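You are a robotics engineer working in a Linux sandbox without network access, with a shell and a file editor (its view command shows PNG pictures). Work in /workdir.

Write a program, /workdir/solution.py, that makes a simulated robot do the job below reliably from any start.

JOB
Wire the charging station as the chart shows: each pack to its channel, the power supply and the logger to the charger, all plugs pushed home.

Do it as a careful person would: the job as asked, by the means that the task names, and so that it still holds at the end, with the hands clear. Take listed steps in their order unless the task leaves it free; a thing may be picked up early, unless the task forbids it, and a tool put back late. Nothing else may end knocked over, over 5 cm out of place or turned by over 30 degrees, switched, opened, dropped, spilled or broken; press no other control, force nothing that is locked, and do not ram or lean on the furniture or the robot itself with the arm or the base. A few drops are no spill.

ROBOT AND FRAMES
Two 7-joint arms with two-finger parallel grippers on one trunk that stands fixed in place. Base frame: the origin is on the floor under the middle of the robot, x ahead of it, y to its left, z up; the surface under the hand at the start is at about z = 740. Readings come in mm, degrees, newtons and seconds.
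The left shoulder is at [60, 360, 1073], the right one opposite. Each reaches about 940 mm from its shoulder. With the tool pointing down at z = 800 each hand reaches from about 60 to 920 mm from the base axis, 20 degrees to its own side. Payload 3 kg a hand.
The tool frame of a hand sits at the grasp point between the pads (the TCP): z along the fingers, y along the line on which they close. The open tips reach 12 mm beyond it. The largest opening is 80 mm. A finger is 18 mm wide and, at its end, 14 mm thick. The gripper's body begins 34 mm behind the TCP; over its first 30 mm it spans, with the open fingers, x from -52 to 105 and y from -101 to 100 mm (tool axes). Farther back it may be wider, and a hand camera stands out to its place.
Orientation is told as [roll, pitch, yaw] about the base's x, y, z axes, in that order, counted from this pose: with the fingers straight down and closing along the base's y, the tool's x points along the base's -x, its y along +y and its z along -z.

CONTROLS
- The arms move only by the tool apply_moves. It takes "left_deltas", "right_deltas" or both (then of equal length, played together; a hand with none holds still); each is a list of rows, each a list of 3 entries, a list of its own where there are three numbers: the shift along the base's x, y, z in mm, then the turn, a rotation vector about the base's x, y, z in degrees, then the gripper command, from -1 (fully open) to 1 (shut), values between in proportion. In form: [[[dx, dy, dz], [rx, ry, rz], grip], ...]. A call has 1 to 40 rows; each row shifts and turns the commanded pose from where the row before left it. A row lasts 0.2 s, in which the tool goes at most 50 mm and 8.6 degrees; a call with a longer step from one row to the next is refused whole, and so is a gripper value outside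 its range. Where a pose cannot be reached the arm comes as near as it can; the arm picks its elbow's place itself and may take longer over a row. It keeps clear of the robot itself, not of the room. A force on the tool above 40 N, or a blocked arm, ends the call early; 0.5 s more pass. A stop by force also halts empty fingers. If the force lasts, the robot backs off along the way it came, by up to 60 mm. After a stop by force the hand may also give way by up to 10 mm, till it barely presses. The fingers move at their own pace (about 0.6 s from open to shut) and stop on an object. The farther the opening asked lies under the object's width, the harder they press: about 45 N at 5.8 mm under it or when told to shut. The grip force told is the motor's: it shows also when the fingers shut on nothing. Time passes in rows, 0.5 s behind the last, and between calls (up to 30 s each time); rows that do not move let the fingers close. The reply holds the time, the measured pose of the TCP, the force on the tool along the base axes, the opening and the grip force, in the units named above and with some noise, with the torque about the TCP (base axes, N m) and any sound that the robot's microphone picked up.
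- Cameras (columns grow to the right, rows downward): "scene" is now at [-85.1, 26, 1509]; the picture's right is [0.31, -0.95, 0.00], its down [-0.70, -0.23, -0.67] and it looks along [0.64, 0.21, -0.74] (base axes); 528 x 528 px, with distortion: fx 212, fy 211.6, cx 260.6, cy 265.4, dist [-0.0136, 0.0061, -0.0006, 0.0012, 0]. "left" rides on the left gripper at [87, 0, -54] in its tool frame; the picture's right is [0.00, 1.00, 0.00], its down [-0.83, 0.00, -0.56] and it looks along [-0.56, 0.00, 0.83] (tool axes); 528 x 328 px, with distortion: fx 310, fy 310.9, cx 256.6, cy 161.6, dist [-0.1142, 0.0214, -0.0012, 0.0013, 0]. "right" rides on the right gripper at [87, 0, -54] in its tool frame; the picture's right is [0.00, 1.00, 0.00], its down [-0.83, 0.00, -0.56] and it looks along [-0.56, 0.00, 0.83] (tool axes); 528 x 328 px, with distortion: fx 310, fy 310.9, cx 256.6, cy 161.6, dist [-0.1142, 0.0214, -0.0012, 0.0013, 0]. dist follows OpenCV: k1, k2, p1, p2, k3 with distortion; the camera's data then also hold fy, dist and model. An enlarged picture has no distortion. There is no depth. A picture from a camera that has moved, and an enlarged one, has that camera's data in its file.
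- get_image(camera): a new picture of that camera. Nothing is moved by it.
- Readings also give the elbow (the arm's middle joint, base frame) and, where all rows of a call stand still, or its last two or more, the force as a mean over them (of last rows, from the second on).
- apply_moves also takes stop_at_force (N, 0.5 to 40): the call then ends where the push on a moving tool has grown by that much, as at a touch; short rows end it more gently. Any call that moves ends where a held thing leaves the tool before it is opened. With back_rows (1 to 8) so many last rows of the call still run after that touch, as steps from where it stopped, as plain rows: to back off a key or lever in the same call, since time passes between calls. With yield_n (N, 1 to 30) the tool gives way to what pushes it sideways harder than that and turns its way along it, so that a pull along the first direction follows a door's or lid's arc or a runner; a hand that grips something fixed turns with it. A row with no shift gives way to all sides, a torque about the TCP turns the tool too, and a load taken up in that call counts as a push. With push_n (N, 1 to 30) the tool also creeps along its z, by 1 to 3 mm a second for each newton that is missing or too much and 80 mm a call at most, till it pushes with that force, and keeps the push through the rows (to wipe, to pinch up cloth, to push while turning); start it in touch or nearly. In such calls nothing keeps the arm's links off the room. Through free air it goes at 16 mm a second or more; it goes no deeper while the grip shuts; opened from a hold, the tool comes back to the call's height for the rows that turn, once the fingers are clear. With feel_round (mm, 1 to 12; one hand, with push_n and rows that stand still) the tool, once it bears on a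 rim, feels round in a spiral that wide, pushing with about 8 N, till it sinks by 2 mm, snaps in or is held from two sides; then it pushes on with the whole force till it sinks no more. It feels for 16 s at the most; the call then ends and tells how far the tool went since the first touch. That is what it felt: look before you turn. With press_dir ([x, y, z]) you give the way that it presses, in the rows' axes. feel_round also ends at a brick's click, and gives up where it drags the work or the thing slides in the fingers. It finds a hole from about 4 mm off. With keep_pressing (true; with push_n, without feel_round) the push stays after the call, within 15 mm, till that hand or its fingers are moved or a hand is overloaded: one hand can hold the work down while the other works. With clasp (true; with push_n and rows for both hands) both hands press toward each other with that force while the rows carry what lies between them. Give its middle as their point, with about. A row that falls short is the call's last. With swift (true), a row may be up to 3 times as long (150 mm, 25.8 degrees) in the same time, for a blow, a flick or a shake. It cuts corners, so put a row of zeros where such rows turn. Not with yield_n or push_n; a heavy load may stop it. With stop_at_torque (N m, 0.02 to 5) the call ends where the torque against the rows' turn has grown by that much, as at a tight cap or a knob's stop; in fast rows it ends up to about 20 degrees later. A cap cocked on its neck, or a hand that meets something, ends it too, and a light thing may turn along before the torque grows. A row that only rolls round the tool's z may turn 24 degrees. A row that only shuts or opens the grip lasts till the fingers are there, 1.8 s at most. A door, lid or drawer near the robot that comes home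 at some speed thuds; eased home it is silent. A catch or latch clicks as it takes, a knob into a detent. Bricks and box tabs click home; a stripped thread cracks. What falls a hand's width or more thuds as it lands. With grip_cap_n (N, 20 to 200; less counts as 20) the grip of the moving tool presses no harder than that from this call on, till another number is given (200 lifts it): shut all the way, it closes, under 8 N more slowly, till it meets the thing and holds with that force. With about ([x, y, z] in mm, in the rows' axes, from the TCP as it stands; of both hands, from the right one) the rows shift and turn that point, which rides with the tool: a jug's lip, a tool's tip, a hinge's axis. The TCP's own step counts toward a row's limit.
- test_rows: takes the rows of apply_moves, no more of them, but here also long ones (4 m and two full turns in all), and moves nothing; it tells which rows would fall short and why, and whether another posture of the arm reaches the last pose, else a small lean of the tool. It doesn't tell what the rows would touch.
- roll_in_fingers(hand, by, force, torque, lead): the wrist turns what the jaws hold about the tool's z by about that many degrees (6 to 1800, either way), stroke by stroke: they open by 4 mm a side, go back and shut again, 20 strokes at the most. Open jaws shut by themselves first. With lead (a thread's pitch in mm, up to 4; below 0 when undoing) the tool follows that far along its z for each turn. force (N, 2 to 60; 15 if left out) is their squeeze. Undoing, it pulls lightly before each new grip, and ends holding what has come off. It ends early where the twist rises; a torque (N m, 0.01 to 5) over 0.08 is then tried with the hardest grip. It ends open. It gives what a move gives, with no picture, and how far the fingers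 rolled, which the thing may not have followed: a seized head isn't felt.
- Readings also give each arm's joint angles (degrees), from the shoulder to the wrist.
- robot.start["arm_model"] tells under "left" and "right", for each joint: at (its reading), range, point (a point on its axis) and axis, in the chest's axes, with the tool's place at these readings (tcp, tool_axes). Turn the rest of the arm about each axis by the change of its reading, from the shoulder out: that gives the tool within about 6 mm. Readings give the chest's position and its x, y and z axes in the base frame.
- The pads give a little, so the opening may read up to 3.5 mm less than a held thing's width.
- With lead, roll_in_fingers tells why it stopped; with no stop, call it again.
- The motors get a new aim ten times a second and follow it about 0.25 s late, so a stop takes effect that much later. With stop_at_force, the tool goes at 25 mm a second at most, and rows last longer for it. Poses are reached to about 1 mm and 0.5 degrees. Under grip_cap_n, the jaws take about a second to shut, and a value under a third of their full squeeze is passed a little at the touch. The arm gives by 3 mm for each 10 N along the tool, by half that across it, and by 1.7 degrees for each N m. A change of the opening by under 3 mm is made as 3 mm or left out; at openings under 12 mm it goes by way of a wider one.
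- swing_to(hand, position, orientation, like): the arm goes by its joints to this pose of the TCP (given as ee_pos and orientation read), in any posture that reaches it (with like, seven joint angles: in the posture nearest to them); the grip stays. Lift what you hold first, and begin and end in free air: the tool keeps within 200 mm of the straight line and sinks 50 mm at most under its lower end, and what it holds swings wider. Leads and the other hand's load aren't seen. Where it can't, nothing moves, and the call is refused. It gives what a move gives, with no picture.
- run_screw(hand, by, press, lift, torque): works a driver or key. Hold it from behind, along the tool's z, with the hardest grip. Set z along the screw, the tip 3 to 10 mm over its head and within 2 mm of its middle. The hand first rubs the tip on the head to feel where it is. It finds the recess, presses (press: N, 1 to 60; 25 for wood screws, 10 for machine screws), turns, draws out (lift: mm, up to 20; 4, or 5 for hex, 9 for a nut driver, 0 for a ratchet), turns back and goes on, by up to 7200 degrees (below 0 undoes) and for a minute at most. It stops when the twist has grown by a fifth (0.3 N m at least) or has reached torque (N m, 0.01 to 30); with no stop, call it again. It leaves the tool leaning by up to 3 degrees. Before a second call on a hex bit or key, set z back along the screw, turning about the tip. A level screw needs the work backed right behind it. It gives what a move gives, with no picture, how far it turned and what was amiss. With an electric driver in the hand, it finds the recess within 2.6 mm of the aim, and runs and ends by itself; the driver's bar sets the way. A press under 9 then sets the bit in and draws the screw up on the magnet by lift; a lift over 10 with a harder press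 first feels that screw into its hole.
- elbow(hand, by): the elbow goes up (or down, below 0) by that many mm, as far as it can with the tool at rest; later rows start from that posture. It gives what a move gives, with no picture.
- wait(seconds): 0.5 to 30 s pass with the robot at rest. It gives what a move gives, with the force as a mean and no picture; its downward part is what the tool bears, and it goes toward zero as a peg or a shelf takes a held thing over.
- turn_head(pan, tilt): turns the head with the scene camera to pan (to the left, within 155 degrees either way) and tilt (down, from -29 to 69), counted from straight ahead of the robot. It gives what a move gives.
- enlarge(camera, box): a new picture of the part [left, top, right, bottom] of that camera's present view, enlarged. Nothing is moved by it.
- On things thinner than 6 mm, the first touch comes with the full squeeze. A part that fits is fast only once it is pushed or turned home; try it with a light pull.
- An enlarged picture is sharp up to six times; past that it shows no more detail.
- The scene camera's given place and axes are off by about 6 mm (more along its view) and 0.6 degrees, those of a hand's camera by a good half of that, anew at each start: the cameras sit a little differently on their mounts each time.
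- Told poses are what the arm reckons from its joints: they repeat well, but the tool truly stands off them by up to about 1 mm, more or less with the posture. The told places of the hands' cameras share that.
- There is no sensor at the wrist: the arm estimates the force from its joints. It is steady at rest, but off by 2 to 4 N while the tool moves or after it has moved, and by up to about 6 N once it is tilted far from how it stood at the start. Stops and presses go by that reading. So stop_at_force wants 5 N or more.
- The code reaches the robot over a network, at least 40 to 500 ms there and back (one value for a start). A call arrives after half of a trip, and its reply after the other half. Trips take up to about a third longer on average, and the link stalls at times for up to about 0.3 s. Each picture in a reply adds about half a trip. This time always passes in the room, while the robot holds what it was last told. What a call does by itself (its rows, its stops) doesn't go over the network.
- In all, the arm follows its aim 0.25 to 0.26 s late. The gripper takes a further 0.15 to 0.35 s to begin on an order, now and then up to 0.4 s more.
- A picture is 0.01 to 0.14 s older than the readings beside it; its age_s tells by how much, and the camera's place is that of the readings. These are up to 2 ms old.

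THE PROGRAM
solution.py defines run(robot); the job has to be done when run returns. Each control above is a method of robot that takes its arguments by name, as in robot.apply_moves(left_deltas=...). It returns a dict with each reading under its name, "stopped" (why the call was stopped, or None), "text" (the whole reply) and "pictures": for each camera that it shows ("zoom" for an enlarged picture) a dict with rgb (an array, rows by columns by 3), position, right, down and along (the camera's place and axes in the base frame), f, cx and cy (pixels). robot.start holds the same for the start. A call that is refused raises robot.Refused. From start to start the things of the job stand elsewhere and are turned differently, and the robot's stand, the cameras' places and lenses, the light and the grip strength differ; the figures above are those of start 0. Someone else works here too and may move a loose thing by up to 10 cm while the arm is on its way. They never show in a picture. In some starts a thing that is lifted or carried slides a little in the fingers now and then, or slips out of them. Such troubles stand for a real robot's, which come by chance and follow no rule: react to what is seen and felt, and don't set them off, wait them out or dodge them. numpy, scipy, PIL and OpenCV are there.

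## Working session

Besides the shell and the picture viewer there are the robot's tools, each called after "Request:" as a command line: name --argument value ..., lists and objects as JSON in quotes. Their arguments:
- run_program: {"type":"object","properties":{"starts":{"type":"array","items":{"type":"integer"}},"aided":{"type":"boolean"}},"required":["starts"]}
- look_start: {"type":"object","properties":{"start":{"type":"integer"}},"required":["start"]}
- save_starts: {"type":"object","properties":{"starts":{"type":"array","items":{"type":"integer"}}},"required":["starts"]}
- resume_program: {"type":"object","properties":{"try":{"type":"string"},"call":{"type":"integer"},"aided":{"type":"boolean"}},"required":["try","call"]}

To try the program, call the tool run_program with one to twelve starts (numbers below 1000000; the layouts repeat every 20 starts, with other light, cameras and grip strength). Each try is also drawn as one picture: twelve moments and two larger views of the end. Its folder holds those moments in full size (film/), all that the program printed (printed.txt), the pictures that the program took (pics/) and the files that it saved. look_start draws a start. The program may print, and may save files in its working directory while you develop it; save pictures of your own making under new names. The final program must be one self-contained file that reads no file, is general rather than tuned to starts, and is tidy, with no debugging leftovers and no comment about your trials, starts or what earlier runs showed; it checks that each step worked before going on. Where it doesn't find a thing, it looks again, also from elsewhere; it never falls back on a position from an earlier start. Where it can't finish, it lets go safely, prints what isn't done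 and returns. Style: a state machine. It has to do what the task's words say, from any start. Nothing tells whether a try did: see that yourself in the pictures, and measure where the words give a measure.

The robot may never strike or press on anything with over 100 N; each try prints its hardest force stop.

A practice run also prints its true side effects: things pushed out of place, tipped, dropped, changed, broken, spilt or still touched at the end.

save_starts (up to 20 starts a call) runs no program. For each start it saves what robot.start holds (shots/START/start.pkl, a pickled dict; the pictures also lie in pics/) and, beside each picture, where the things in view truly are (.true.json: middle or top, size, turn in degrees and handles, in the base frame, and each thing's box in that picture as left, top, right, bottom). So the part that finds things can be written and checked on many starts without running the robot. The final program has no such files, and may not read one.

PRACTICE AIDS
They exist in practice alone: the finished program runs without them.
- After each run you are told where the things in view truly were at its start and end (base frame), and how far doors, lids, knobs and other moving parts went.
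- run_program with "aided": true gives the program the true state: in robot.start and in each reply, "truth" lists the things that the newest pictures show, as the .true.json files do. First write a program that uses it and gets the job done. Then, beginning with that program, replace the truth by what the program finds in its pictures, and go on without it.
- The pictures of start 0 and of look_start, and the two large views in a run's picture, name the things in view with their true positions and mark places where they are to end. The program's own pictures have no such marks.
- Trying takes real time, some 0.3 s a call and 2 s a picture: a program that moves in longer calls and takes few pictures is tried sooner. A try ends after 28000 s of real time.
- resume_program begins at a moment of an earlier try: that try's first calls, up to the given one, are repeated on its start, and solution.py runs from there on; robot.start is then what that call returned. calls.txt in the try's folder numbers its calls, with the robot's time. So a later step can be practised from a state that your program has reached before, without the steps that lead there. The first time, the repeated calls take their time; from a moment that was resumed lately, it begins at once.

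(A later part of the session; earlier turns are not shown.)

```bash
cd /workdir && cat src/g_job.py
```

```text
# --------------------------------------------------------------------------
# The job
# --------------------------------------------------------------------------
class State(enum.Enum):
    FIND_STATION = enum.auto()
    READ_CHART = enum.auto()
    SURVEY = enum.auto()
    CHOOSE = enum.auto()
    CALIBRATE = enum.auto()
    APPROACH = enum.auto()
    TAKE = enum.auto()
    GAUGE = enum.auto()
    INSERT = enum.auto()
    RELEASE = enum.auto()
    LAY_DOWN = enum.auto()
    PINCH = enum.auto()
    PULL = enum.auto()
    PRESS = enum.auto()
    UNPLUG = enum.auto()
    RECOVER = enum.auto()
    FINISH = enum.auto()
    DONE = enum.auto()


class Job:
    """The state machine: each state has a method of its name that returns the next state."""
    MOST_STEPS = 900
    TABLE_MAP = ((-380, 20), (-480, 450), 1.0)
    HEAD_POSES = ((20, 45), (-15, 45), (55, 45), (20, 25), (-50, 45), (20, 62))

    def __init__(self, robot):
        self.link = Link(robot)
        self.arms = [Arm(self.link, side) for side in PARKING]
        self.frame = self.mount = self.scene = self.pack_colours = self.table = self.grasp = None
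        self.partner = {}       # for each socket, the one that it is to be joined to
        self.plugs = [Plug(kind) for kind in sorted(SOCKET_KIND, reverse=True)]
        for first, second in zip(self.plugs[::2], self.plugs[1::2]):
            join(first, second)
        self.head_poses = iter(self.HEAD_POSES)
        self.pops = 0           # plugs heard to come out and not yet found
        self.fruitless_looks = 0
        self.setbacks_in_a_row = 0

    def run(self):
        state = State.FIND_STATION
        for step in itertools.count():
            if state is State.DONE:
                return
            if step > self.MOST_STEPS and state is State.CHOOSE or self.setbacks_in_a_row > 2 * MOST_TRIES:
                state = State.FINISH
            try:
                state = getattr(self, state.name.lower())()
            except Setback as setback:
                print(f'{state.name}: {setback}')
                self.setbacks_in_a_row += 1
                state = State.RECOVER

    # ---- getting to know the place ----

    def find_station(self):
        for arm in self.arms:
            arm.park()
        self.scene = self.link.picture('scene')
        frame, scores = search_station(self.scene, grid(range(400, 1050, 14), range(-600, 700, 14), range(-12, 13, 4)), [(3, 3, 0.8)])
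        if scores.max(1).min() > 0.25:
            self.frame, self.mount = frame, None
            views = self.scene_tiles()
            for view in views:
                frame, _ = search_station(view, np.r_[frame.pos[:2], frame.yaw] + grid(*[range(-30, 31, 3)] * 2, [0]), [])
            self.frame, self.mount, sightings = fit_station(views, frame, (6, 0.6))
            self.pack_colours = read_packs([view.seen_from(self.frame, self.mount) for view in views])
            if len({k for _, k, _ in sightings}) >= 8 and self.pack_colours:
                for arm in self.arms:
                    arm.frame = self.frame
                return State.READ_CHART
        return self.look_elsewhere('the station')

    def read_chart(self):
        """Take the wiring from the chart, once two pictures of it agree."""
        scene = self.scene.seen_from(self.frame, self.mount)
        readings = []
        for radius in (270, 310, 240, 350):
            view = self.link.picture('scene', scene.box_round(np.mean(CHART_CORNERS, 0), radius))
            colours = read_chart(view.seen_from(self.frame, self.mount))
            readings.append(colours)
            if colours and readings.count(colours) == 2:
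                packs = [PACKS[self.pack_colours.index(colour)] for colour in colours]
                for device, port in [*zip(packs, CHANNELS), (SUPPLY, DC_IN), (LOGGER, LOG)]:
                    self.partner.update({device: port, port: device})
                print('The chart gives channels 1 to 4 to:', ', '.join(colours))
                return State.CALIBRATE
        return self.look_elsewhere('the chart')

    def look_elsewhere(self, missing):
        pan, tilt = next(self.head_poses, (None, None))
        if pan is None:
            print(f'Could not make out {missing}.')
            return State.FINISH
        self.link.call('turn_head', pan=pan, tilt=tilt)
        return State.FIND_STATION

    def scene_tiles(self):
        scene = self.scene.seen_from(self.frame, self.mount)
        return [self.link.picture('scene', scene.box_round(np.array([-150.0, y, 0]), 255)) for y in (200, -200)]

    def calibrate(self):
        """Find where the hand's camera sits, from its own finger pads, and where the sockets are for this arm."""
        arm = self.grasp.arm if self.grasp else next(arm for arm in self.arms if arm.mount is None)
        outward = 1 if arm.side == 'left' else -1
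        pads = []
        for n, y in enumerate((230, 230, 140, 140, 310, 310)):
            arm.opening = (80, 30)[n % 2]
            arm.move(Pose([-200, outward * y, 75], turn()))
            opening = arm.grip(arm.opening)
            view = self.link.picture(arm.side, [84, 216, 444, 328])
            corners = [find_pad(view.seen_from(arm.told_pose), side, opening) for side in (-1, 1)]
            pads += [(view, arm.told_pose, *corner) for corner in corners if corner]
            if len(pads) >= 4:
                break
        else:
            raise Setback('the finger pads were not found')
        arm.opening = 80
        views, frame = [], arm.frame
        for x, y, z in ((-70, 195, 100), (-42, 250, 82), (-42, 90, 82), (-42, -70, 82), (-42, -230, 82)):
            pose = Pose([x, outward * y, z], turn(0, -TILT))
            if arm.reach(pose) < 5:
                break
            arm.move(pose)
            views.append(self.link.picture(arm.side))
            if len(views) == 1:
                around = np.r_[frame.pos[:2], frame.yaw] + grid(range(-45, 46, 3), range(-45, 46, 3), [0])
                arm.frame, _ = search_station(views[0], around, [(0.75, 0.75, 0)])
        frame, mount, sightings = fit_station(views, arm.frame, (3, 0.35), pads)
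        if len(sightings) < 2 * len(views) + 1 or norm(frame.pos - self.frame.pos) > 50:
            arm.frame = self.frame
            raise Setback('the sockets were not found')
        arm.frame, arm.mount = frame, mount
        if self.grasp:
            return State.APPROACH
        arm.park()
        return State.SURVEY if all(arm.mount for arm in self.arms) else State.CALIBRATE

    # ---- deciding ----

    def survey(self):
        """Look the table over: with the head's camera, or from a hand if that showed nothing to do."""
        for arm in self.arms:
            arm.park()
        viewpoint = self.fruitless_looks % 4
        if viewpoint < 2:
            self.table = TableMap([view.seen_from(self.frame, self.mount) for view in self.scene_tiles()], *self.TABLE_MAP)
        else:
            arm = self.arms[viewpoint - 2]
            arm.move(Pose([-220, 130 if arm.side == 'left' else -130, 300], turn(0, 10)))
            self.table = TableMap([arm.look()], *self.TABLE_MAP, bulky=self.table.bulky)
            arm.park()
        for kind in PLUG_SIZE:
            match_plugs(self.table, [plug for plug in self.plugs if plug.kind == kind])
        sort_layers(self.table, self.plugs)
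        raise_cords(self.table, self.plugs)
        pops = self.link.heard('pop')
        self.pops += pops
        for plug in self.plugs:
            plug.firm = plug.socket is not None and (not self.pops or plug.firm and not pops)
        return State.CHOOSE

    def choose(self):
        """Pick the next plug: one that may have come out, a misplaced one, a loose one, or one to press once more."""
        seated = [plug for plug in self.plugs if plug.socket is not None]
        doubtful = [plug for plug in seated if not plug.firm and len(plug.tries) < 3]
        wrong = misplaced(self.plugs, self.partner)
        unpressed = [plug for plug in seated if not plug.pressed and len(plug.tries) < 3]
        if doubtful:
            self.grasp = self.seated_grasp(max(doubtful, key=lambda plug: plug.doubt), Way.PRESS)
        elif wrong:
            self.grasp = self.seated_grasp(min(wrong, key=lambda plug: len(plug.tries) - (plug.socket in CHANNELS)), Way.UNPLUG)
        elif len(seated) < len(self.plugs):
            self.pops *= not all(plug.firm for plug in seated)
            self.grasp = plan_next(self.table, self.plugs, self.partner, self.arms)
        elif unpressed:
            self.grasp = self.seated_grasp(max(unpressed, key=lambda plug: plug.socket), Way.PRESS)
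        else:
            return State.FINISH
        if self.grasp is None:
            self.fruitless_looks += 1
            return State.SURVEY if self.fruitless_looks < 5 else State.FINISH
        self.fruitless_looks = 0
        self.grasp.plug.tries.append(self.grasp)
        for arm in self.arms:
            if arm is not self.grasp.arm:
                arm.park()
        return State.APPROACH if self.grasp.arm.mount else State.CALIBRATE

    def seated_grasp(self, plug, way):
        pose = plug.pose @ Pose([-11, 0, 6], turn(0, -TILT))
        neighbour = np.sort(abs(SOCKET_Y - SOCKET_Y[plug.socket]))[1]
        grasp = Grasp(plug, way, 0, pose, min(neighbour - FINGER, PLUG_SIZE[plug.kind][3] + 18))
        grasp.arm = max(self.arms, key=lambda arm: min(arm.reach(pose), 40) + (not arm.parked))
        return grasp

    # ---- taking a plug ----

    def approach(self):
        """Hover over the plug and see, from two sides, how it lies now."""
        grasp, arm, plug = self.grasp, self.grasp.arm, self.grasp.plug
        arm.opening = grasp.opening
        hover = grasp.pose.shifted([0, 0, HOVER_Z - grasp.pose.pos[2]])
        if plug.socket is not None:
            arm.move(arm.above(HOVER_Z), hover)
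            return State.PRESS if grasp.way is Way.PRESS else State.UNPLUG
        x, y, _ = grasp.pose.pos
        area = (x - 65, x + 65), (y - 65, y + 65), 0.4
        maps = []
        if grasp.way is not Way.PULL:
            asides = [Pose(hover.pos + [-back, 0, 10], turn(grasp.pose.yaw + angle, -8)) for back in (0, 20) for angle in (-42, 42)]
            arm.play(arm.rows([max(asides, key=lambda pose: min(arm.reach(pose), 20) - 0.1 * abs(pose.yaw))], 45))
            maps.append(TableMap([arm.look()], *area))
        arm.move(arm.above(HOVER_Z), hover)
        maps.append(TableMap([arm.look()], *area))
        if grasp.way is Way.PULL:
            shift = maps[0].centre_on_cord(plug.kind, grasp.pose.shifted(-grasp.across * grasp.pose.axes[:, 1]))
            if shift is None:
                raise Setback(f'the cord of the {plug.kind} plug is not where it was')
            grasp.pose = grasp.pose.shifted(shift)
            return State.PINCH
        pose = locate_plug(maps, plug.kind, plug.pose, self.table.camera.pos - plug.pose.pos)
        if pose is None:
            raise Setback(f'the {plug.kind} plug is not where it was')
        grasp.follow(pose)
        return State.TAKE

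    def part_cords(self, level):
        """Come down to a level beside the grasp with shut fingers, and push the raised cords out of the way."""
        grasp, arm = self.grasp, self.grasp.arm
        low = with_tips_at(grasp.pose, level)
        entry = low.shifted(grasp.entry)
        arm.grip(0)
        if arm.feel(entry.shifted([0, 0, HOVER_Z - 10 - low.pos[2]]), entry, entry, low, force=8):
            raise Setback('the fingers did not get down between the cords')
        arm.grip(grasp.opening)

    def shut_on(self, least, most):
        """Shut the fingers, and make sure that they are down and hold one thing of such a width."""
        grasp, arm, plug = self.grasp, self.grasp.arm, self.grasp.plug
        for other in self.plugs:
            other.pressed = False
        plug.handled = plug.mate.handled = True
        if arm.pose.pos[2] > grasp.pose.pos[2] + 5:
            raise Setback(f'something is in the way of the {plug.kind} plug')
        if not least < arm.grip(0) < most + 1.2:
            raise Setback(f'the fingers did not get a clean hold of the {plug.kind} lead')

    def take(self):
        grasp, arm, plug = self.grasp, self.grasp.arm, self.grasp.plug
        if grasp.entry is not None:
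            self.part_cords(plug.pose(plug_corners(plug.kind))[:, 2].max() + SWEEP_Z - PLUG_HEIGHT)
        over = grasp.pose.shifted([0, 0, min(arm.pose.pos[2] - grasp.pose.pos[2], 45)])
        if arm.feel(over, *(grasp.pose.shifted([0, 0, z]) for z in (4, 3, 2, 1, 0)), force=8):
            arm.play(arm.rows([arm.pose.shifted([0, 0, 0.8])], 1))
        grasp.hold = grasp.hold.shifted((grasp.pose.pos - arm.pose.pos)[2] * grasp.pose.axes[2])
        self.shut_on(4.5 if grasp.crowded else 1, PLUG_SIZE[plug.kind][3])
        if grasp.slide is not None:
            self.draw(arm.pose.shifted(grasp.slide + [0, 0, 4]))
        return State.GAUGE if grasp.way is Way.PLUG_IN and self.holds_squarely() else State.LAY_DOWN

    def draw(self, end):
        """Draw what the hand holds along the table, gently; ease off where a cord of a seated plug comes taut."""
        arm = self.grasp.arm
        arm.play(arm.rows([arm.pose.shifted([0, 0, 3])], 2))
        start = arm.above(end.pos[2])
        if arm.feel(start, end, force=6, step=1.6):
            back = start.pos - arm.pose.pos
            arm.play(arm.rows([arm.pose.shifted(back * 18 / max(norm(back), 18))], 5))

    def check_hold(self):
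        if self.grasp.arm.reading('width') < 1:
            raise Setback(f'the {self.grasp.plug.kind} plug slipped out')

    def holds_squarely(self):
        return -2.6 < self.grasp.arm.reading('width') - PLUG_SIZE[self.grasp.plug.kind][3] < 0.6

    def carry(self, pose):
        """Lift the plug, clear of the station, and bring the hand to a pose; along the sockets if a cord may be caught."""
        arm = self.grasp.arm
        lifted = arm.above(CARRY_Z)
        path = [arm.above(CARRY_Z - 20), lifted.shifted([min(SLACK_X - lifted.pos[0], 0), 0, 0])]
        if self.grasp.crowded:
            self.grasp.crowded = False
            detour = [Pose([SLACK_X - 10, y, HOVER_Z], turn(pose.yaw)) for y in (lifted.pos[1], pose.pos[1])]
            path += [point for point in detour if arm.reach(point) > 0]
        arm.move(*path, pose, step=22)
        self.check_hold()

    # ---- plugging it in ----

    def gauge(self):
        """See how the plug sits in the fingers. Black and white show best against the bare table."""
        grasp, arm, plug = self.grasp, self.grasp.arm, self.grasp.plug
        if plug.kind == 'yellow':
            self.carry(Pose([SLACK_X, SOCKET_Y[plug.goal], CARRY_Z], turn(0, -grasp.hold.pitch)))
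        else:
            self.carry(Pose([-125, np.clip(SOCKET_Y[plug.goal], -240, 240), CARRY_Z], turn()))
        view = self.link.picture(arm.side, [185, 208, 335, 328]).seen_from(arm.told_pose, arm.mount)
        grasp.hold, outline = gauge_plug(view, plug.kind, grasp.hold)
        finger_gap = PLUG_SIZE[plug.kind][1] - grasp.hold.inverse()([9, 0, -FINGER_TIP])[0]
        fit = (outline > LEAST_OUTLINE[plug.kind] and self.holds_squarely() and finger_gap > 1
               and 4 < grasp.hold.pitch < 35 and arm.reach(self.seat_pose()) > 0)
        return State.INSERT if fit else State.LAY_DOWN

    def seat_pose(self):
        """The hand's pose when the plug that it holds is home."""
        hold, plug = self.grasp.hold, self.grasp.plug
        tilt = np.clip(hold.pitch, 10, 30)
        seat = seated_pose(plug.goal)
        nose = [PLUG_SIZE[plug.kind][2] - 2, 0, 0]
        return Pose(seat(nose) - turn(0, -tilt) @ hold(nose), turn(0, -tilt))

    def insert(self):
        arm, plug = self.grasp.arm, self.grasp.plug
        seat = self.seat_pose()
        _, shoulder, tip, _ = PLUG_SIZE[plug.kind]
        before = seat.shifted([shoulder - tip - 5, 0, 0])
        arm.move(before.shifted([-20, 0, 16]), before.shifted([-8, 0, 0]), before, step=14)
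        self.check_hold()
        if self.push_home(seat):
            return State.RELEASE
        arm.move(arm.pose.shifted([-18, 0, 0]), step=4)
        self.grasp.misses += 1
        return State.GAUGE if self.grasp.misses < 2 else State.LAY_DOWN

    def push_home(self, seat):
        """Push straight; if the plug bears on the rim, feel for the hole. True once it has snapped in."""
        arm = self.grasp.arm
        self.link.heard('snap')
        arm.feel(seat.shifted([-6, 0, 0]), seat.shifted([20, 0, 0]), force=24, step=1.3)
        if self.link.heard('snap'):
            return True
        self.check_hold()
        if arm.pose.pos[0] < seat.pos[0] - 4.5:
            arm.play(arm.rows([], 1) * 10, push_n=28, press_dir=arm.frame.axes[:, 0].tolist(), feel_round=4)
            if self.link.heard('snap'):
                return True
        self.check_hold()
        if arm.pose.pos[0] > seat.pos[0] - 6:
            arm.feel(arm.pose.shifted([30, 0, 0]), force=32, step=1.0)
        return self.link.heard('snap')

    def release(self):
        arm, plug = self.grasp.arm, self.grasp.plug
        arm.grip(PLUG_SIZE[plug.kind][3] + 8)
        plug.socket, plug.pose, plug.tries = plug.goal, seated_pose(plug.goal), []
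        only_pressed, plug.firm, plug.pressed = plug.firm, True, True
        self.setbacks_in_a_row = 0
        arm.move(arm.pose.shifted([-2, 0, 25]), arm.above(HOVER_Z).shifted([-4, 0, 0]))
        return State.CHOOSE if only_pressed and not all(other.pressed for other in self.plugs) else State.SURVEY

    def straddle(self):
        """Lower the open fingers round a seated plug. It may sit askew, so that a finger lands on it."""
        grasp, arm = self.grasp, self.grasp.arm
        for across in (0, 3, -3):
            pose = grasp.pose.shifted([0, across, 0])
            arm.move(pose.shifted([0, 0, 19]), step=12)
            arm.feel(pose, force=6, step=2.5)
            if arm.pose.pos[2] < pose.pos[2] + 2:
                return
            arm.move(arm.above(pose.pos[2] + 19), step=12)
        raise Setback(f'the fingers did not get round the seated {grasp.plug.kind} plug')

    def press(self):
        """Push a plug home once more. One that may have come out has to snap in to be trusted."""
        arm, plug = self.grasp.arm, self.grasp.plug
        self.straddle()
        arm.grip(0)
        if self.holds_squarely():
            self.link.heard('snap')
            arm.feel(arm.pose.shifted([24, 0, 0]), force=20, step=1.5)
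            if plug.firm or self.link.heard('snap'):
                self.pops = max(self.pops - (not plug.firm), 0)
                return State.RELEASE
            self.pops += self.link.heard('pop')
            seat = arm.pose
            arm.move(seat.shifted([-8, 0, 0]), step=2)
            was_home = self.link.heard('pop')
            if was_home and self.push_home(seat):
                return State.RELEASE
            self.pops += was_home
        elif arm.reading('width') > 6:
            raise Setback(f'the fingers did not get a clean hold of a {plug.kind} plug')
        self.pops = max(self.pops - 1, 0)
        plug.socket, plug.firm, plug.handled = None, False, True
        if not self.holds_squarely():
            raise Setback(f'a {plug.kind} plug has come out')
        return State.GAUGE

    def unplug(self):
        arm, plug = self.grasp.arm, self.grasp.plug
        self.straddle()
        self.shut_on(4.5, PLUG_SIZE[plug.kind][3])
        self.pops += self.link.heard('pop')
        arm.move(arm.pose.shifted([-22, 0, 0]), step=2)
        self.link.heard('pop')
        plug.socket, plug.firm = None, False
        return State.LAY_DOWN

    # ---- making a plug easier to take ----

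    def lay_down(self):
        """Lay the plug down in the open. One that is held on its side is tipped out of the fingers, to roll over."""
        grasp, arm, plug = self.grasp, self.grasp.arm, self.grasp.plug
        if grasp.end is None:
            plug.pose = arm.pose @ grasp.hold
            _, spot = find_spot(Obstacles(self.table, self.plugs, plug), plug, arm, self.arms)
            grasp.end = Pose(spot, np.eye(3)) @ grasp.hold.inverse()
        end = Pose(grasp.end.pos, turn(grasp.end.yaw, np.clip(grasp.end.pitch, -24, 10)))
        end = end.shifted([0, 0, max(tip_drop(end.pitch) - end.pos[2], 0) + 1.5])
        self.carry(end.shifted([0, 0, CARRY_Z - end.pos[2]]))
        width = arm.reading('width')
        if plug.kind != 'black' and abs(width - PLUG_HEIGHT) < 1.6:
            arm.feel(Pose([*end.pos[:2], 42], turn(end.yaw, 0, 30 * (-1) ** len(plug.tries))), force=8)
            arm.grip(width + 24)
        else:
            arm.feel(end, force=8)
            arm.grip(width + 10)
        plug.pose = Pose([*end(grasp.hold.pos)[:2], PLUG_HEIGHT / 2], turn((end @ grasp.hold).yaw))
        return State.SURVEY

    def pinch(self):
        """Take the cord behind a plug."""
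        grasp, arm = self.grasp, self.grasp.arm
        low = grasp.pose.shifted([0, 0, 5])
        if grasp.entry is not None:
            self.part_cords(SWEEP_Z)
        arm.feel(low.shifted([0, 0, min(arm.pose.pos[2] - low.pos[2], 40)]), low, force=8)
        arm.feel(grasp.pose.shifted([0, 0, -5]), force=6, step=1)
        self.shut_on(1, 4 * CORD_RADIUS)
        return State.PULL

    def pull(self):
        grasp, arm, plug = self.grasp, self.grasp.arm, self.grasp.plug
        self.draw(grasp.end.shifted([0, 0, 8]))
        plug.pose = plug.pose.shifted((arm.pose.pos - grasp.pose.pos) * [1, 1, 0])
        arm.grip(13)
        return State.SURVEY

    # ---- trouble, and the end ----

    def let_go(self):
        """Set down whatever a hand holds, open it and bring both hands clear."""
        for arm in self.arms:
            if arm.opening == 0 and arm.reading('width') > 1 and arm.pose.pos[2] > 25:
                back = arm.pose.shifted([min(-60 - arm.pose.pos[0], 0), 0, 0])
                arm.feel(back, force=15)
                arm.feel(arm.pose.shifted([0, 0, 19 - arm.pose.pos[2]]), force=8)
            if arm.opening == 0:
                arm.grip(max(arm.reading('width') + 10, 24))
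            arm.park()

    def recover(self):
        self.let_go()
        return State.SURVEY if self.partner else State.FIND_STATION

    def finish(self):
        try:
            self.let_go()
        except Setback as setback:
            print(f'The hands could not be parked: {setback}')
        home = {plug.socket for plug in set(self.plugs) - set(misplaced(self.plugs, self.partner)) if plug.firm}
        empty = [SOCKET_NAMES[k] for k in range(len(SOCKET_Y)) if k not in home]
        print('Not done: the right plug is not home in ' + ', '.join(empty) if empty else 'All twelve plugs are home.')
        return State.DONE


def run(robot):
    Job(robot).run()
```

```bash
cd /workdir && cat src/a_geometry.py src/e_plan.py
```

```text
"""Wire the charging station as its chart shows.

All planning is done in the station's frame: the origin lies on the table under
the middle of the row of sockets, x runs into the sockets, y to the left, z up.
Lengths are in mm, angles in degrees.
"""
import copy
import enum
import functools
import itertools

import cv2
import numpy as np
from scipy import ndimage
from scipy.optimize import least_squares
from scipy.spatial.transform import Rotation

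# --------------------------------------------------------------------------
# Shapes of the equipment
# --------------------------------------------------------------------------
TABLE_Z = 740.0
SOCKET_Z = 32.0
SOCKET_Y = np.array([295, 225, 165, 100, 60, 20, -20, -60, -100, -165, -225, -295.0])
SOCKET_KIND = ['black', 'yellow', 'yellow', 'black', 'yellow', 'yellow',
               'yellow', 'yellow', 'white', 'yellow', 'yellow', 'white']
SOCKET_NAMES = ['the power supply', 'the outer left pack', 'the inner left pack', 'DC IN', 'channel 1', 'channel 2',
                'channel 3', 'channel 4', 'LOG', 'the inner right pack', 'the outer right pack', 'the logger']
SUPPLY, DC_IN, LOG, LOGGER = 0, 3, 8, 11
PACKS = (1, 2, 9, 10)
CHANNELS = (4, 5, 6, 7)
PACK_HUES = {'orange': 22, 'green': 125, 'blue': 215, 'purple': 272}
HOLE = {'yellow': (15.0, 7.9), 'white': (13.4, 5.7), 'black': (6.6, 6.6)}
# Blocks of the station: front x, middle y, half width, top z.
STATION_BLOCKS = ([(-6, 0, 331, 8), (0, 0, 124, 76)]
                  + [(0, SOCKET_Y[k], 22, 55) for k in PACKS]
                  + [(0, SOCKET_Y[k], 27, 64) for k in (SUPPLY, LOGGER)])
TABLE_FRONT, TABLE_LEFT = -335.0, 398.0
# Along a plug from its middle: rear of the body, shoulder, tip; then its width.
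PLUG_SIZE = {'yellow': (-17.0, 9.0, 17.0, 17.0), 'white': (-17.5, 8.5, 17.5, 17.0), 'black': (-18.0, 8.0, 18.0, 12.0)}
LEAST_OUTLINE = {'yellow': 25, 'white': 15, 'black': 5}
PLUG_HEIGHT, RELIEF = 12.0, 7.0
CORD_COLOUR = {'yellow': 'red', 'white': 'white', 'black': 'black'}
CORD_RADIUS, CORD_LENGTH = 2.0, 403.0
CHART_CORNERS = ((180, 330, 100), (180, -330, 330))

# A hand's frame sits at its grasp point: x ahead, y along the closing line, z up the fingers.
PAD_CORNER = (-9.0, 9.1, -9.45)
FINGER_TIP, FINGER = 12.0, 14.0    # reach beyond the grasp point, thickness
SHOULDER = {'left': np.array([60, 360, 1073.0]), 'right': np.array([60, -360, 1073.0])}
PARKING = {'left': (460, 570, 1030), 'right': (440, -420, 1030)}
TILT = 15.0
CARRY_Z, HOVER_Z = 62.0, 76.0
SLACK_X = -55.0    # along this line the cords of seated plugs stay slack, even if they are caught
CLEAR_Z = 200.0    # a cord that clings to a finger has slipped off at this height
SWEEP_Z = 13.3     # fingertips at this height pass over a plug that lies flat
MOST_TRIES = 30


# --------------------------------------------------------------------------
# Geometry
# --------------------------------------------------------------------------
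def turn(yaw=0.0, pitch=0.0, roll=0.0):
    """Rotation by roll about x, then pitch about y, then yaw about z."""
    a, b, c = np.radians([yaw, pitch, roll])
    ca, sa, cb, sb, cc, sc = np.cos(a), np.sin(a), np.cos(b), np.sin(b), np.cos(c), np.sin(c)
    return np.array([[ca * cb, ca * sb * sc - sa * cc, ca * sb * cc + sa * sc],
                     [sa * cb, sa * sb * sc + ca * cc, sa * sb * cc - ca * sc],
                     [-sb, cb * sc, cb * cc]])


def wrap(angle):
    return (angle + 180) % 360 - 180


def norm(v):
    return np.linalg.norm(v, axis=-1)


def grid(*axes):
    return np.array(list(itertools.product(*axes)), float)


def ramp(x, zero, one):
    return np.clip((x - zero) / (one - zero), 0, 1)


def crossings(first, second):
    """For each step of one path: 1 or -1 where it crosses another path, by the side that it comes from."""
    def cross(u, v):
        return u[..., 0] * v[..., 1] - u[..., 1] * v[..., 0]

    a, b = np.diff(first, axis=0)[:, None], np.diff(second, axis=0)
    offset, area = second[:-1] - first[:-1, None], cross(a, b) + 1e-12
    s, t = cross(offset, b) / area, cross(offset, a) / area
    return (np.sign(area) * ((s >= 0) & (s < 1) & (t >= 0) & (t < 1))).sum(1)


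class Pose:
    """Place and axes of one frame in another."""

    def __init__(self, pos, axes):
        self.pos, self.axes = np.array(pos, float), axes

    def __call__(self, points):
        return np.asarray(points, float) @ self.axes.T + self.pos

    def __matmul__(self, other):
        return Pose(self(other.pos), self.axes @ other.axes)

    def inverse(self):
        return Pose(-self.pos @ self.axes, self.axes.T)

    def shifted(self, shift):
        return Pose(self.pos + shift, self.axes)

    @property
    def yaw(self):
        return np.degrees(np.arctan2(self.axes[1, 0], self.axes[0, 0]))

    @property
    def pitch(self):
        return -np.degrees(np.arcsin(np.clip(self.axes[2, 0], -1, 1)))


def small_pose(x):
    return Pose(x[:3], Rotation.from_rotvec(np.radians(x[3:6])).as_matrix())


def level_pose(x):
    return Pose(x[:3], turn(x[3]))


def socket_place(k):
    return np.array([0.0, SOCKET_Y[k], SOCKET_Z])


def seated_pose(k):
    return Pose(socket_place(k) - [PLUG_SIZE[SOCKET_KIND[k]][1], 0, 0], np.eye(3))


def sample(image, uv):
    """Values of an image at pixel places; 0 outside it."""
    uv = np.asarray(uv)
    return ndimage.map_coordinates(image, [uv[..., 1], uv[..., 0]], order=1, cval=0.0)


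class View:
    """A picture with the pose and lens of its camera."""

    def __init__(self, picture):
        self.rgb = picture['rgb']
        u, _, vt = np.linalg.svd(np.array([picture[k] for k in ('right', 'down', 'along')], float).T)
        self.camera = Pose(picture['position'], u @ vt)
        self.f = np.array([picture['f'], picture.get('fy', picture['f'])], float)
        self.centre = np.array([picture['cx'], picture['cy']], float)
        self.dist = picture.get('dist', [0.0] * 5)

    def seen_from(self, frame, mount=None):
        """The same view told in another frame, with a correction of the camera's mount."""
        view = copy.copy(self)
        view.camera = frame.inverse() @ (self.camera @ mount if mount else self.camera)
        return view

    def project(self, points):
        c = (np.asarray(points, float) - self.camera.pos) @ self.camera.axes
        depth = np.maximum(c[..., 2], 1e-3)
        x, y = np.clip(c[..., 0] / depth, -3, 3), np.clip(c[..., 1] / depth, -3, 3)
        k1, k2, p1, p2, k3 = self.dist
        r = x * x + y * y
        gain = 1 + r * (k1 + r * (k2 + r * k3))
        return self.centre + self.f * np.stack([x * gain + 2 * p1 * x * y + p2 * (r + 2 * x * x),
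                                                y * gain + p1 * (r + 2 * y * y) + 2 * p2 * x * y], -1)

    def margin(self, points):
        """Pixels from the picture's border, below 0 outside it."""
        uv = self.project(points)
        return np.minimum(uv, np.array(self.rgb.shape[1::-1]) - 1 - uv).min(-1)

    def colours(self, points):
        uv = self.project(points).astype(np.float32)
        return cv2.remap(self.rgb, uv[..., 0], uv[..., 1], cv2.INTER_CUBIC).astype(np.float32)

    def box(self, points):
        uv = self.project(points)
        size = self.rgb.shape[1::-1]
        return [int(x) for x in (*np.clip(uv.min(0), 0, size), *np.clip(uv.max(0) + 1, 0, size))]

    def box_round(self, point, radius):
        half = radius * self.f[0] / ((point - self.camera.pos) @ self.camera.axes[:, 2])
        uv, size = self.project(point), self.rgb.shape[1::-1]
        return [int(x) for x in (*np.clip(uv - half, 0, size), *np.clip(uv + half, 0, size))]


def plane_points(origin, across, down, across_range, down_range, step):
    a, b = np.meshgrid(np.arange(*across_range, step), np.arange(*down_range, step))
    return np.asarray(origin, float) + a[..., None] * np.array(across) + b[..., None] * np.array(down)


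def sub_pixel(profile, i):
    a, b, c = profile[i - 1:i + 2]
    return i + 0.5 * (a - c) / min(a - 2 * b + c, -1e-9)


# --------------------------------------------------------------------------
# Planning
# --------------------------------------------------------------------------
class Grasp:
    """A way to take a plug: the hand's pose on it, the opening, and where the hand is to take it."""

    def __init__(self, plug, way, cost, pose, opening, end=None):
        self.plug, self.way, self.pose, self.opening, self.end = plug, way, pose, opening, end
        self.arm = None
        self.hold = pose.inverse() @ plug.pose      # the plug in the hand's frame
        self.across = 0.0                           # how far the hand is set beside a cord
        self.entry = None                           # offset at which the shut fingers come down between raised cords
        self.slide = None                           # the way to draw the plug out before lifting it
        self.crowded = False                        # raised cords may cling to the fingers
        self.misses = 0                             # pushes that did not bring the plug home
        self.cost = cost + sum(1 + 6 * self.likeness(old) for old in plug.tries if old.way is way)

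    def follow(self, pose):
        """Carry the grasp over to where the plug turns out to be, without tilting the hand too far."""
        hand = pose @ self.plug.pose.inverse() @ self.pose
        pitch = np.clip(hand.pitch, min(self.pose.pitch, -21), 8)
        rise = max(tip_drop(pitch) + 1 - hand.pos[2], 0)
        self.pose, self.plug.pose = Pose(hand.pos + [0, 0, rise], turn(hand.yaw, pitch)), pose
        self.hold = Pose([0, 0, -rise], turn(0, hand.pitch - pitch)) @ self.hold

    def likeness(self, other):
        return np.exp(-(norm(self.pose.pos - other.pose.pos) / 14) ** 2 - ((self.opening - other.opening) / 6) ** 2
                      - (wrap(self.pose.yaw - other.pose.yaw) / 25) ** 2)


def tip_drop(tilt):
    """How far the lowest edge of the fingers lies under the grasp point."""
    return FINGER_TIP * np.cos(np.radians(tilt)) + 9 * np.sin(np.radians(abs(tilt)))


def with_tips_at(pose, z):
    return pose.shifted([0, 0, z + tip_drop(pose.pitch) - pose.pos[2]])


ENTRIES = grid((0, -12, 12, -24, 24), range(-30, 31, 2), [0])


def find_entry(obstacles, pose, opening, raised):
    """Where shut fingers can come down between raised cords, to push them aside: (cost, offset)."""
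    x, y, z, play = obstacles.cords_around(pose, raised)
    lean = (z - SWEEP_Z) * np.tan(np.radians(-pose.pitch))

    def gaps(offsets, half_width):
        ahead = x - offsets[:, :1]
        return np.maximum(np.maximum(ahead, -ahead - lean) - 9, abs(y - offsets[:, 1:2]) - half_width) - CORD_RADIUS

    pushed = gaps(ENTRIES[:1] * 0, opening / 2 + FINGER)[0] < 0
    gap = gaps(ENTRIES, FINGER).min(1, initial=99)
    bending = (0.6 * norm(ENTRIES) + opening / 2) / (play[pushed].min(initial=999) + 8)
    costs = (1.5 + 0.03 * norm(ENTRIES) + 0.04 * abs(ENTRIES[:, 0]) + 0.5 * np.maximum(6 - gap, 0) + 3 * bending
             + 3 * ramp(z[pushed].min(initial=99) - SWEEP_Z, 6, 0) + 99 * ((gap < -1) | (bending > 1)))
    low = with_tips_at(pose, SWEEP_Z)
    for n in np.argsort(costs)[:12]:
        offset = turn(pose.yaw) @ ENTRIES[n]
        if costs[n] < 99 and all(obstacles.clearance(low.shifted(share * offset), 0)[0] == 0 for share in (1, 0.5)):
            return costs[n], offset
    return np.inf, None


def body_grasps(obstacles, plug, way):
    """Grasps on the plug's body with their costs.

    Fingertips may stand on cords, but none may come between them; cords above the plug can be pushed aside first.
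    """
    width = PLUG_SIZE[plug.kind][3]
    if way is Way.PLUG_IN:
        options = grid((0, -8, 8, -16, 16, -24, 24), (TILT, 21, 10), (-8, -11), (6, 3, 10), (0, -2.5, 2.5))
    else:
        options = grid((0, -15, 15, -30, 30, 180, 165, 195), (5, TILT, 24), (-5, -11, 1, 7), (6, 3, 10), [0])
    x, y, z = plug.pose.inverse()(obstacles.cords[obstacles.own > 30]).T
    overhung = (((x > 0) & (x < 23) & (abs(y) < width / 2 + 4) & (z > 4)).any()
                or obstacles.loose[obstacles.cells(plug.pose(grid((5, 11, 17), (-6, 0, 6), [0])))].max() > PLUG_HEIGHT + 1)
    others = obstacles.own > 14
    raised = others & (obstacles.cords[:, 2] > SWEEP_Z + 0.5)
    grasps = []
    for (askew, tilt, along, slack, across), sweep in itertools.product(options, (False, True)):
        skew = np.radians(abs(wrap(2 * askew) / 2))
        opening = round(width / np.cos(skew) + 18 * np.tan(skew) + 2 * (slack + abs(across)))
        pose = Pose([*plug.pose([along, across, 0])[:2], tip_drop(tilt) + 1.0], turn(wrap(plug.pose.yaw + askew), -tilt))
        y, z, play = obstacles.cords_beside(pose, others & ~(raised & sweep))
        beyond = abs(y) - opening / 2
        nearest_raised, nearest = beyond[z > 6].min(initial=99), beyond.min(initial=99)
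        least_play = play[(z > 6) & (beyond < FINGER + 1)].min(initial=999)
        if nearest_raised < 2 or least_play < 25 or abs(pose.yaw) > 125:
            continue
        rise, graze = obstacles.clearance(pose, opening)
        rise = max(rise, 3.3 * (nearest < FINGER + 2))
        highest = 5.3 - 9 * np.sin(np.radians(tilt)) - 1 if plug.kind == 'black' else 4.2
        if rise > highest:
            continue
        entry_cost, entry = find_entry(obstacles, pose, opening, raised) if sweep else (0, None)
        cost = (2 * rise / highest + 0.25 * graze + np.interp(nearest_raised, (2, 7, 14, 22), (8, 4, 2.5, 0))
                + 4 * ramp(least_play, 70, 25) + ramp(nearest, 21, 16) + 14 * skew ** 2 + 0.2 * abs(slack - 6)
                + 0.15 * abs(across) + 0.08 * abs(tilt - options[0, 1]) + 0.12 * abs(along - options[0, 2])
                + 2 * bool(plug.beneath) + entry_cost)
        if cost < np.inf:
            grasp = Grasp(plug, way, cost, pose.shifted([0, 0, rise]), opening)
            square = Pose(plug.pose([along, 0, grasp.pose.pos[2] - PLUG_HEIGHT / 2]),
                          turn(plug.pose.yaw + 180 * round(askew / 180), -tilt))
            grasp.hold, grasp.entry = square.inverse() @ plug.pose, entry
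            grasp.crowded = sweep or overhung or nearest_raised < 22
            if overhung and along < 0:
                grasp.slide = -32 * plug.pose.axes[:, 0]
            grasps.append(grasp)
    return grasps


def spot_costs(obstacles, plug, places):
    """How bad each place would be for this plug to lie in."""
    x, y = places[..., 0], places[..., 1]
    return (np.interp(obstacles.room[obstacles.cells(places)], (0, 12, 20, 34), (16, 12, 4, 0))
            + 0.15 * np.maximum(x + 75, 0) + 0.05 * np.maximum(-190 - x, 0) + 0.2 * np.maximum(abs(y) - 335, 0)
            + 0.006 * abs(y - SOCKET_Y[plug.goal]) + 0.01 * norm(places - plug.pose.pos)
            + 0.03 * np.maximum(norm(places - plug.mate.tail) - 220, 0))


def best_pull(obstacles, plug, i):
    """The best way to draw a plug into the open by point i of its cord: (cost, shift of the hand)."""
    cord = plug.cord
    ahead = cord[i - 2] - cord[i + 2]
< truncated lines 329-347 >
        hooked = norm((cord[i] + shares[:, None, None] * pulls)[..., None, :2] - end.cord[:, :2]).min((0, 2)) < 18
        spanned = norm(chain[:, 0] - end.tail) + norm(chain[:, 0] - end.mate.tail)
        costs += 0.3 * hooked * np.maximum(spanned - (CORD_LENGTH - 68), 0)
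    return costs.min(), pulls[costs.argmin()]


def cord_grasps(obstacles, plug):
    """Grasps on the cord behind the plug, each with the pull that brings the plug into the open."""
    cord, grasps = plug.cord, []
    for i in range(2, min(len(cord) - 3, 62), 2):
        if cord[i, 2] > 9:
            continue
        ahead = cord[i - 2] - cord[i + 2]
        heading = np.degrees(np.arctan2(ahead[1], ahead[0]))
        pull_cost, pull = best_pull(obstacles, plug, i)
        for askew, tilt, (opening, across) in itertools.product(
                (0, -15, 15), (0, 12), ((13, 0), (12, -3), (12, 3), (26, -8), (26, 8))):
            axes = turn(wrap(2 * (heading + askew)) / 2, -tilt)
            opening += round(0.3 * abs(askew))
            pose = Pose([*cord[i, :2], tip_drop(tilt) + 0.4] + across * axes[:, 1], axes)
            others = abs(obstacles.own - STRIDE * i) > 24
            y, z, play = obstacles.cords_beside(pose, others)
            beyond, low = abs(y) - opening / 2, z < SWEEP_Z + 0.5
            along = low & (beyond < -2.5)
            overlap = FINGER + CORD_RADIUS - beyond[low & ~along].min(initial=99)
            if overlap > 2.5 or (play[along] < 999).any():
                continue
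            rise, graze = obstacles.clearance(pose, opening)
            cost = (7 + 0.6 * pull_cost + 0.25 * graze + np.interp(overlap, (-5, 0, 2.5), (0, 2, 6)) + 3 * along.any()
                    + 0.05 * abs(askew) + 0.05 * tilt + 0.3 * abs(across) + 0.012 * STRIDE * i + 99 * rise)
            entry = None
            if (beyond[~low] < FINGER + 4).any():
                entry_cost, entry = find_entry(obstacles, pose, opening, others & (obstacles.cords[:, 2] > SWEEP_Z + 0.5))
                cost += entry_cost + 3
            if cost < 40:
                end = Pose(pose.pos + pull, turn(pose.yaw - np.clip(pose.yaw / 2, -15, 15), -tilt))
                grasps.append(Grasp(plug, Way.PULL, cost, pose, opening, end))
                grasps[-1].entry, grasps[-1].across = entry, across
    return grasps


def choose_arm(grasps, arms, goal_of):
    """The cheapest of the grasps that an arm can reach, both on the table and at its goal."""
    best = None
    for grasp in sorted(grasps, key=lambda grasp: grasp.cost):
        if best and grasp.cost > best.cost:
            break
        poses = (grasp.pose, goal_of(grasp))
        margin, arm = max(((min(arm.reach(pose) for pose in poses), arm) for arm in arms), key=lambda pair: pair[0])
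        grasp.cost += 0.04 * max(35 - margin, 0)
        if margin > 5 and (best is None or grasp.cost < best.cost):
            grasp.arm, best = arm, grasp
    return best


def find_spot(obstacles, plug, arm, arms):
    """The best place within this arm's reach to lay a plug down for the next grasp: (cost, place)."""
    spots = grid(range(-210, -59, 10), range(-340, 341, 10), [PLUG_HEIGHT / 2])
    costs = spot_costs(obstacles, plug, spots)
    upright = Pose([-8, 0, 9], turn(0, -TILT))
    inserter = max(arms, key=lambda other: other.reach(seated_pose(plug.goal) @ upright))
    n = next((n for n in np.argsort(costs) if min(a.reach(upright.shifted(spots[n])) for a in (arm, inserter)) > 30), 0)
    return costs[n], spots[n]


def plan_grasp(table, plugs, plug, arms):
    """The best way to bring this plug nearer to its socket, or None."""
    obstacles = Obstacles(table, plugs, plug)
    if not plug.seen:
        return choose_arm(cord_grasps(obstacles, plug), arms, lambda grasp: grasp.end)
    seat = seated_pose(plug.goal)
    plans = [choose_arm(body_grasps(obstacles, plug, Way.PLUG_IN), arms, lambda grasp: seat @ grasp.hold.inverse())]
    if plans[0] is None or plans[0].cost > 7:
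        shifts = body_grasps(obstacles, plug, Way.SHIFT)
        for arm in arms:
            cost, spot = find_spot(obstacles, plug, arm, arms)
            options = [copy.copy(grasp) for grasp in shifts]
            for grasp in options:
                backward = grasp.hold.axes[0, 0] < 0
                grasp.end = Pose(spot, turn(np.copysign(70, plug.pose.yaw) * backward)) @ grasp.hold.inverse()
                grasp.cost += 7 + 0.6 * cost + 4 * backward
            plans.append(choose_arm(options, [arm], lambda grasp: grasp.end))
        plans.append(choose_arm(cord_grasps(obstacles, plug), arms, lambda grasp: grasp.end))
    return min(filter(None, plans), key=lambda plan: plan.cost, default=None)


def likely_cord(first, second):
    """Roughly how the cord will come to lie between two plugs at these poses."""
    tails = np.array([pose([-25, 0, 0]) for pose in (first, second)]) * [1, 1, 0]
    span = tails[0] - tails[1]
    side = np.array([0, np.copysign(1, span[1]), 0])
    back = np.cross(span, [0, 0, 1]) * -side[1] / max(norm(span), 1) - [1, 0, 0]
    back /= norm(back)
    bend = tails.mean(0) + back * np.sqrt(max((0.46 * CORD_LENGTH) ** 2 - (norm(span) / 2) ** 2, 900))
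    across = np.cross([0, 0, 1], back) * -side[1]
    s = np.linspace(0, 1, 30)[:, None]
    legs = [(1 - s) ** 3 * tail + 3 * s * (1 - s) ** 2 * (tail - 65 * pose.axes[:, 0])
            + 3 * s ** 2 * (1 - s) * (bend + 40 * sign * across) + s ** 3 * bend
            for tail, pose, sign in zip(tails, (first, second), (1, -1))]
    for leg, pose in zip(legs, (first, second)):
        leg[:, 2] = hanging_height(pose, norm(leg - leg[0]))
    return np.vstack([legs[0], legs[1][::-1]])


def gap_to(cord, plug):
    """Distance from a plug's body to a cord, as seen from above."""
    return norm(cord[:, None, :2] - plug.pose(grid((-15, -5, 5), [0], [0]))[:, :2]).min()


def burial(cord, plug):
    """How much a raised cord along these points hinders the grasp of a plug.

    It is hard to push aside close to the sockets, and far from them, where it comes down to the table.
    """
    x = plug.pose.pos[0]
    gap = gap_to(cord, plug) - 16 * ramp(x, -60, -30)
    return np.interp(x, (-160, -120, -65, -35), (6.5, 3.5, 3.5, 8)) * np.interp(gap, (8, 20, 32, 48), (1, 0.7, 0.2, 0))


def side_of(plug):
    """1 for the left end of a lead, -1 for the right one: so plugged in, the cord has no loop."""
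    if not plug.whole:
        return np.copysign(1, plug.mate.pose.inverse()(plug.pose.pos)[1] - plug.pose.inverse()(plug.mate.pose.pos)[1])
    steps = np.diff(np.vstack([plug.pose.pos, plug.cord[2:-2:2], plug.mate.pose.pos]), axis=0)
    return np.copysign(1, wrap(np.diff(np.degrees(np.arctan2(steps[:, 1], steps[:, 0])))).sum())


def future_cord(lead, goals, moved):
    """The cord from a lead's first end to its second, once these plugs were plugged in."""
    if lead[0].whole and not moved:
        return lead[0].cord
    return likely_cord(*(seated_pose(goals[end]) if end in moved else end.pose for end in lead))


def swing(plug, goals):
    """How much a loose mate swings round and creeps forward when this plug goes to its socket."""
    ahead, aside, _ = abs(socket_place(goals[plug]) - plug.pose.pos)
    return ramp(aside, 70, 170) + 0.3 * ramp(ahead, 60, 130)


def parting(lead, other, goals):
    """How hard two leads would pull at each other if they were linked, from 0 to 1."""
    return ramp(abs(sum(SOCKET_Y[goals[a]] - SOCKET_Y[goals[b]] for a, b in zip(lead, other))) / 2, 150, 320)


def own_cost(order, goals):
    """Cost of plugging in the loose ends of one lead in this order."""
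    if len(order) < 2:
        return 0
    first, second = order
    apart = (SOCKET_Y[goals[first]] - second.pose.pos[1]) * side_of(first)
    return (9 * ramp(apart, 25, -15) + 0.02 * max(apart - 200, 0) + 3 * swing(first, goals) * ramp(second.pose.pos[0], -130, -60)
            + burial(likely_cord(seated_pose(goals[first]), second.pose)[:20], second))


def move_cost(plug, lead, goals, moved, cord):
    """What another lead adds to the cost of plugging in a plug, once these of its ends were moved and it lies along cord."""
    socket_y = SOCKET_Y[goals[plug]]
    loose = [end for end in lead if end.socket is None and end not in moved]
    if moved:
        crossed = plug.cord is not None and norm(cord[:, None, :2] - plug.cord[:, :2]).min() < 8
        hindrance = burial(cord, plug)
    else:
        crossed = max(plug.under[end] for end in lead)
        hindrance = max(7 * bool(plug.beneath & set(lead)), burial(cord, plug) * (0.3 if len(loose) == 2 else 1))
    hindrance += sum(5 * ramp(norm(end.pose.pos - plug.pose.pos), 38, 22) for end in loose)
    travel = 0.5 + 0.5 * ramp(abs(socket_y - plug.pose.pos[1]), 20, 200)
    first, last = sorted(((plug.pose.pos[1] + plug.mate.pose.pos[1]) / 2, (socket_y + SOCKET_Y[goals[plug.mate]]) / 2))
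    ploughed = ramp(min(last, cord[:, 1].max()) - max(first, cord[:, 1].min()), -20, 60)
    return (hindrance + crossed * travel * (0.5 + 3.5 * len(loose) + 6 * parting((plug, plug.mate), lead, goals))
            + 1.2 * ploughed * len(loose) + 1.2 * (len(loose) == 1))


def pair_costs(pair, goals):
    """A function that tells what two leads cost each other when their loose ends are plugged in in some order.

    A lead that is moved stays under the other as often as it was; any new crossing has it on top.
    What is left over in crossings of both kinds links the two leads.
    """
    @functools.lru_cache(None)
    def cord(k, moved):
        return future_cord(pair[k], goals, moved)

    @functools.lru_cache(None)
    def step(plug, k, moved):
        return move_cost(plug, pair[k], goals, moved, cord(k, moved))

    @functools.lru_cache(None)
    def crossing_sum(*moved):
        return crossings(cord(0, moved[0]), cord(1, moved[1])).sum()

    def cost(order):
        under = [pair[0][0].threading[pair[1][0]], -pair[1][0].threading[pair[0][0]]]
        moved, total = [frozenset(), frozenset()], 0
        for plug in order:
            other = int(plug in pair[0])
            total += step(plug, other, moved[other])
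            if plug.mate.socket is None and not moved[1 - other]:
                total += 4 * swing(plug, goals) * sum(ramp(norm(end.pose.pos - plug.mate.pose.pos), 55, 28)
                                                      for end in set(pair[other]) - moved[other] if end.socket is None)
            moved[1 - other] |= {plug}
            under[other] = crossing_sum(*moved) - under[1 - other]
        links = (abs(under[0]) + abs(under[1]) - abs(sum(under))) / 2
        return total + links * (7 + 25 * parting(*pair, goals))

    return cost


def share_sockets(leads, partner):
    """All ways to give the leads their sockets, the left end to the left one: (cost, goal of each plug)."""
    fresh = [(a, b) if side_of(a) > 0 else (b, a) for a, b in leads if a.socket is None and b.socket is None]
    settled = {}
    for end in itertools.chain(*leads):
        if end.socket is not None:
            settled.update({end: end.socket, end.mate: partner[end.socket]})
    free = [pair for pair in partner.items() if pair[0] < pair[1] and pair[0] not in settled.values()]
    for share in itertools.permutations(free, len(fresh)):
        if all(lead[0].kind == SOCKET_KIND[pair[0]] for lead, pair in zip(fresh, share)):
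            goals = dict(zip(itertools.chain(*fresh), itertools.chain(*share)))
            cost = sum(0.6 * ((end.pose.pos[1] - SOCKET_Y[goal]) / 100) ** 2 for end, goal in goals.items())
            yield cost, {**settled, **goals}


def order_tables(leads, loose, goals):
    """For each lead and each two leads: the numbers of their loose ends, and the cost of each order of these."""
    groups = [(lead, lambda order: own_cost(order, goals)) for lead in leads]
    groups += [(a + b, pair_costs((a, b), goals)) for a, b in itertools.combinations(leads, 2)]
    for plugs, cost in groups:
        ends = [end for end in plugs if end in loose]
        if ends:
            table = np.zeros((len(ends),) * len(ends))
            for order in itertools.permutations(range(len(ends))):
                table[order] = cost([ends[n] for n in order])
            yield [loose.index(end) for end in ends], table


def improve_order(tables, order):
    """Swap stretches of an order, all but its first plug, for as long as that helps: (cost, order)."""
    count = len(order)
    swaps = np.array([range(count)] + [np.r_[:i, j:k, i:j, k:count] for i, j, k in itertools.combinations(range(1, count + 1), 3)])
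    while True:
        turns = np.argsort(order[swaps])
        costs = sum(table[tuple(np.argsort(turns[:, ends]).T)] for ends, table in tables)
        if costs.min() > costs[0] - 1e-6:
            return costs[0], order
        order = order[swaps[costs.argmin()]]


def rank_plugs(leads, partner):
    """Search the orders of plugging in, for the one that tangles and buries least.

    Returns, for each loose plug, the cost of the whole job when it goes next, and the goals for that case.
    """
    loose = [end for lead in leads for end in lead if end.socket is None]
    options, best = {}, (np.inf, np.arange(len(loose)))
    shares = sorted(share_sockets(leads, partner), key=lambda share: share[0])
    for cost, goals in [share for share in shares if share[0] < shares[0][0] + 8]:
        tables = list(order_tables(leads, loose, goals))
        for attempt, first in itertools.product(range(3), range(len(loose))):
            rest = best[1] if attempt == 2 else np.random.default_rng(attempt).permutation(len(loose))
            total, order = improve_order(tables, np.r_[first, rest[rest != first]])
            best = min(best, (cost + total, order), key=lambda found: found[0])
            if cost + total < options.get(first, [np.inf])[0]:
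                options[first] = cost + total, loose[first], goals
    return sorted(options.values(), key=lambda option: option[0])


def plan_next(table, plugs, partner, arms):
    """The grasp that serves the whole job best, or None."""
    leads = [(a, b) for a, b in itertools.combinations(plugs, 2) if a.mate is b and a.pose and b.pose]
    least, best = np.inf, None
    for total, plug, goals in rank_plugs(leads, partner):
        plug.goal = goals[plug]
        total += 1.2 * len(plug.tries) + 6 * (not plug.seen)
        if total < least and plug.cord is not None and len(plug.tries) < MOST_TRIES:
            grasp = plan_grasp(table, plugs, plug, arms)
            if grasp and total + 0.3 * grasp.cost < least:
                least, best = total + 0.3 * grasp.cost, grasp
    return best


def misplaced(plugs, partner):
    """The seated plugs that join, or are bound to join, sockets that do not belong together."""
    owner = {plug.socket: plug for plug in plugs if plug.socket is not None}
    return [plug for socket, plug in owner.items()
            if plug.mate.socket not in (None, partner[socket]) or owner.get(partner[socket], plug.mate) is not plug.mate]
```

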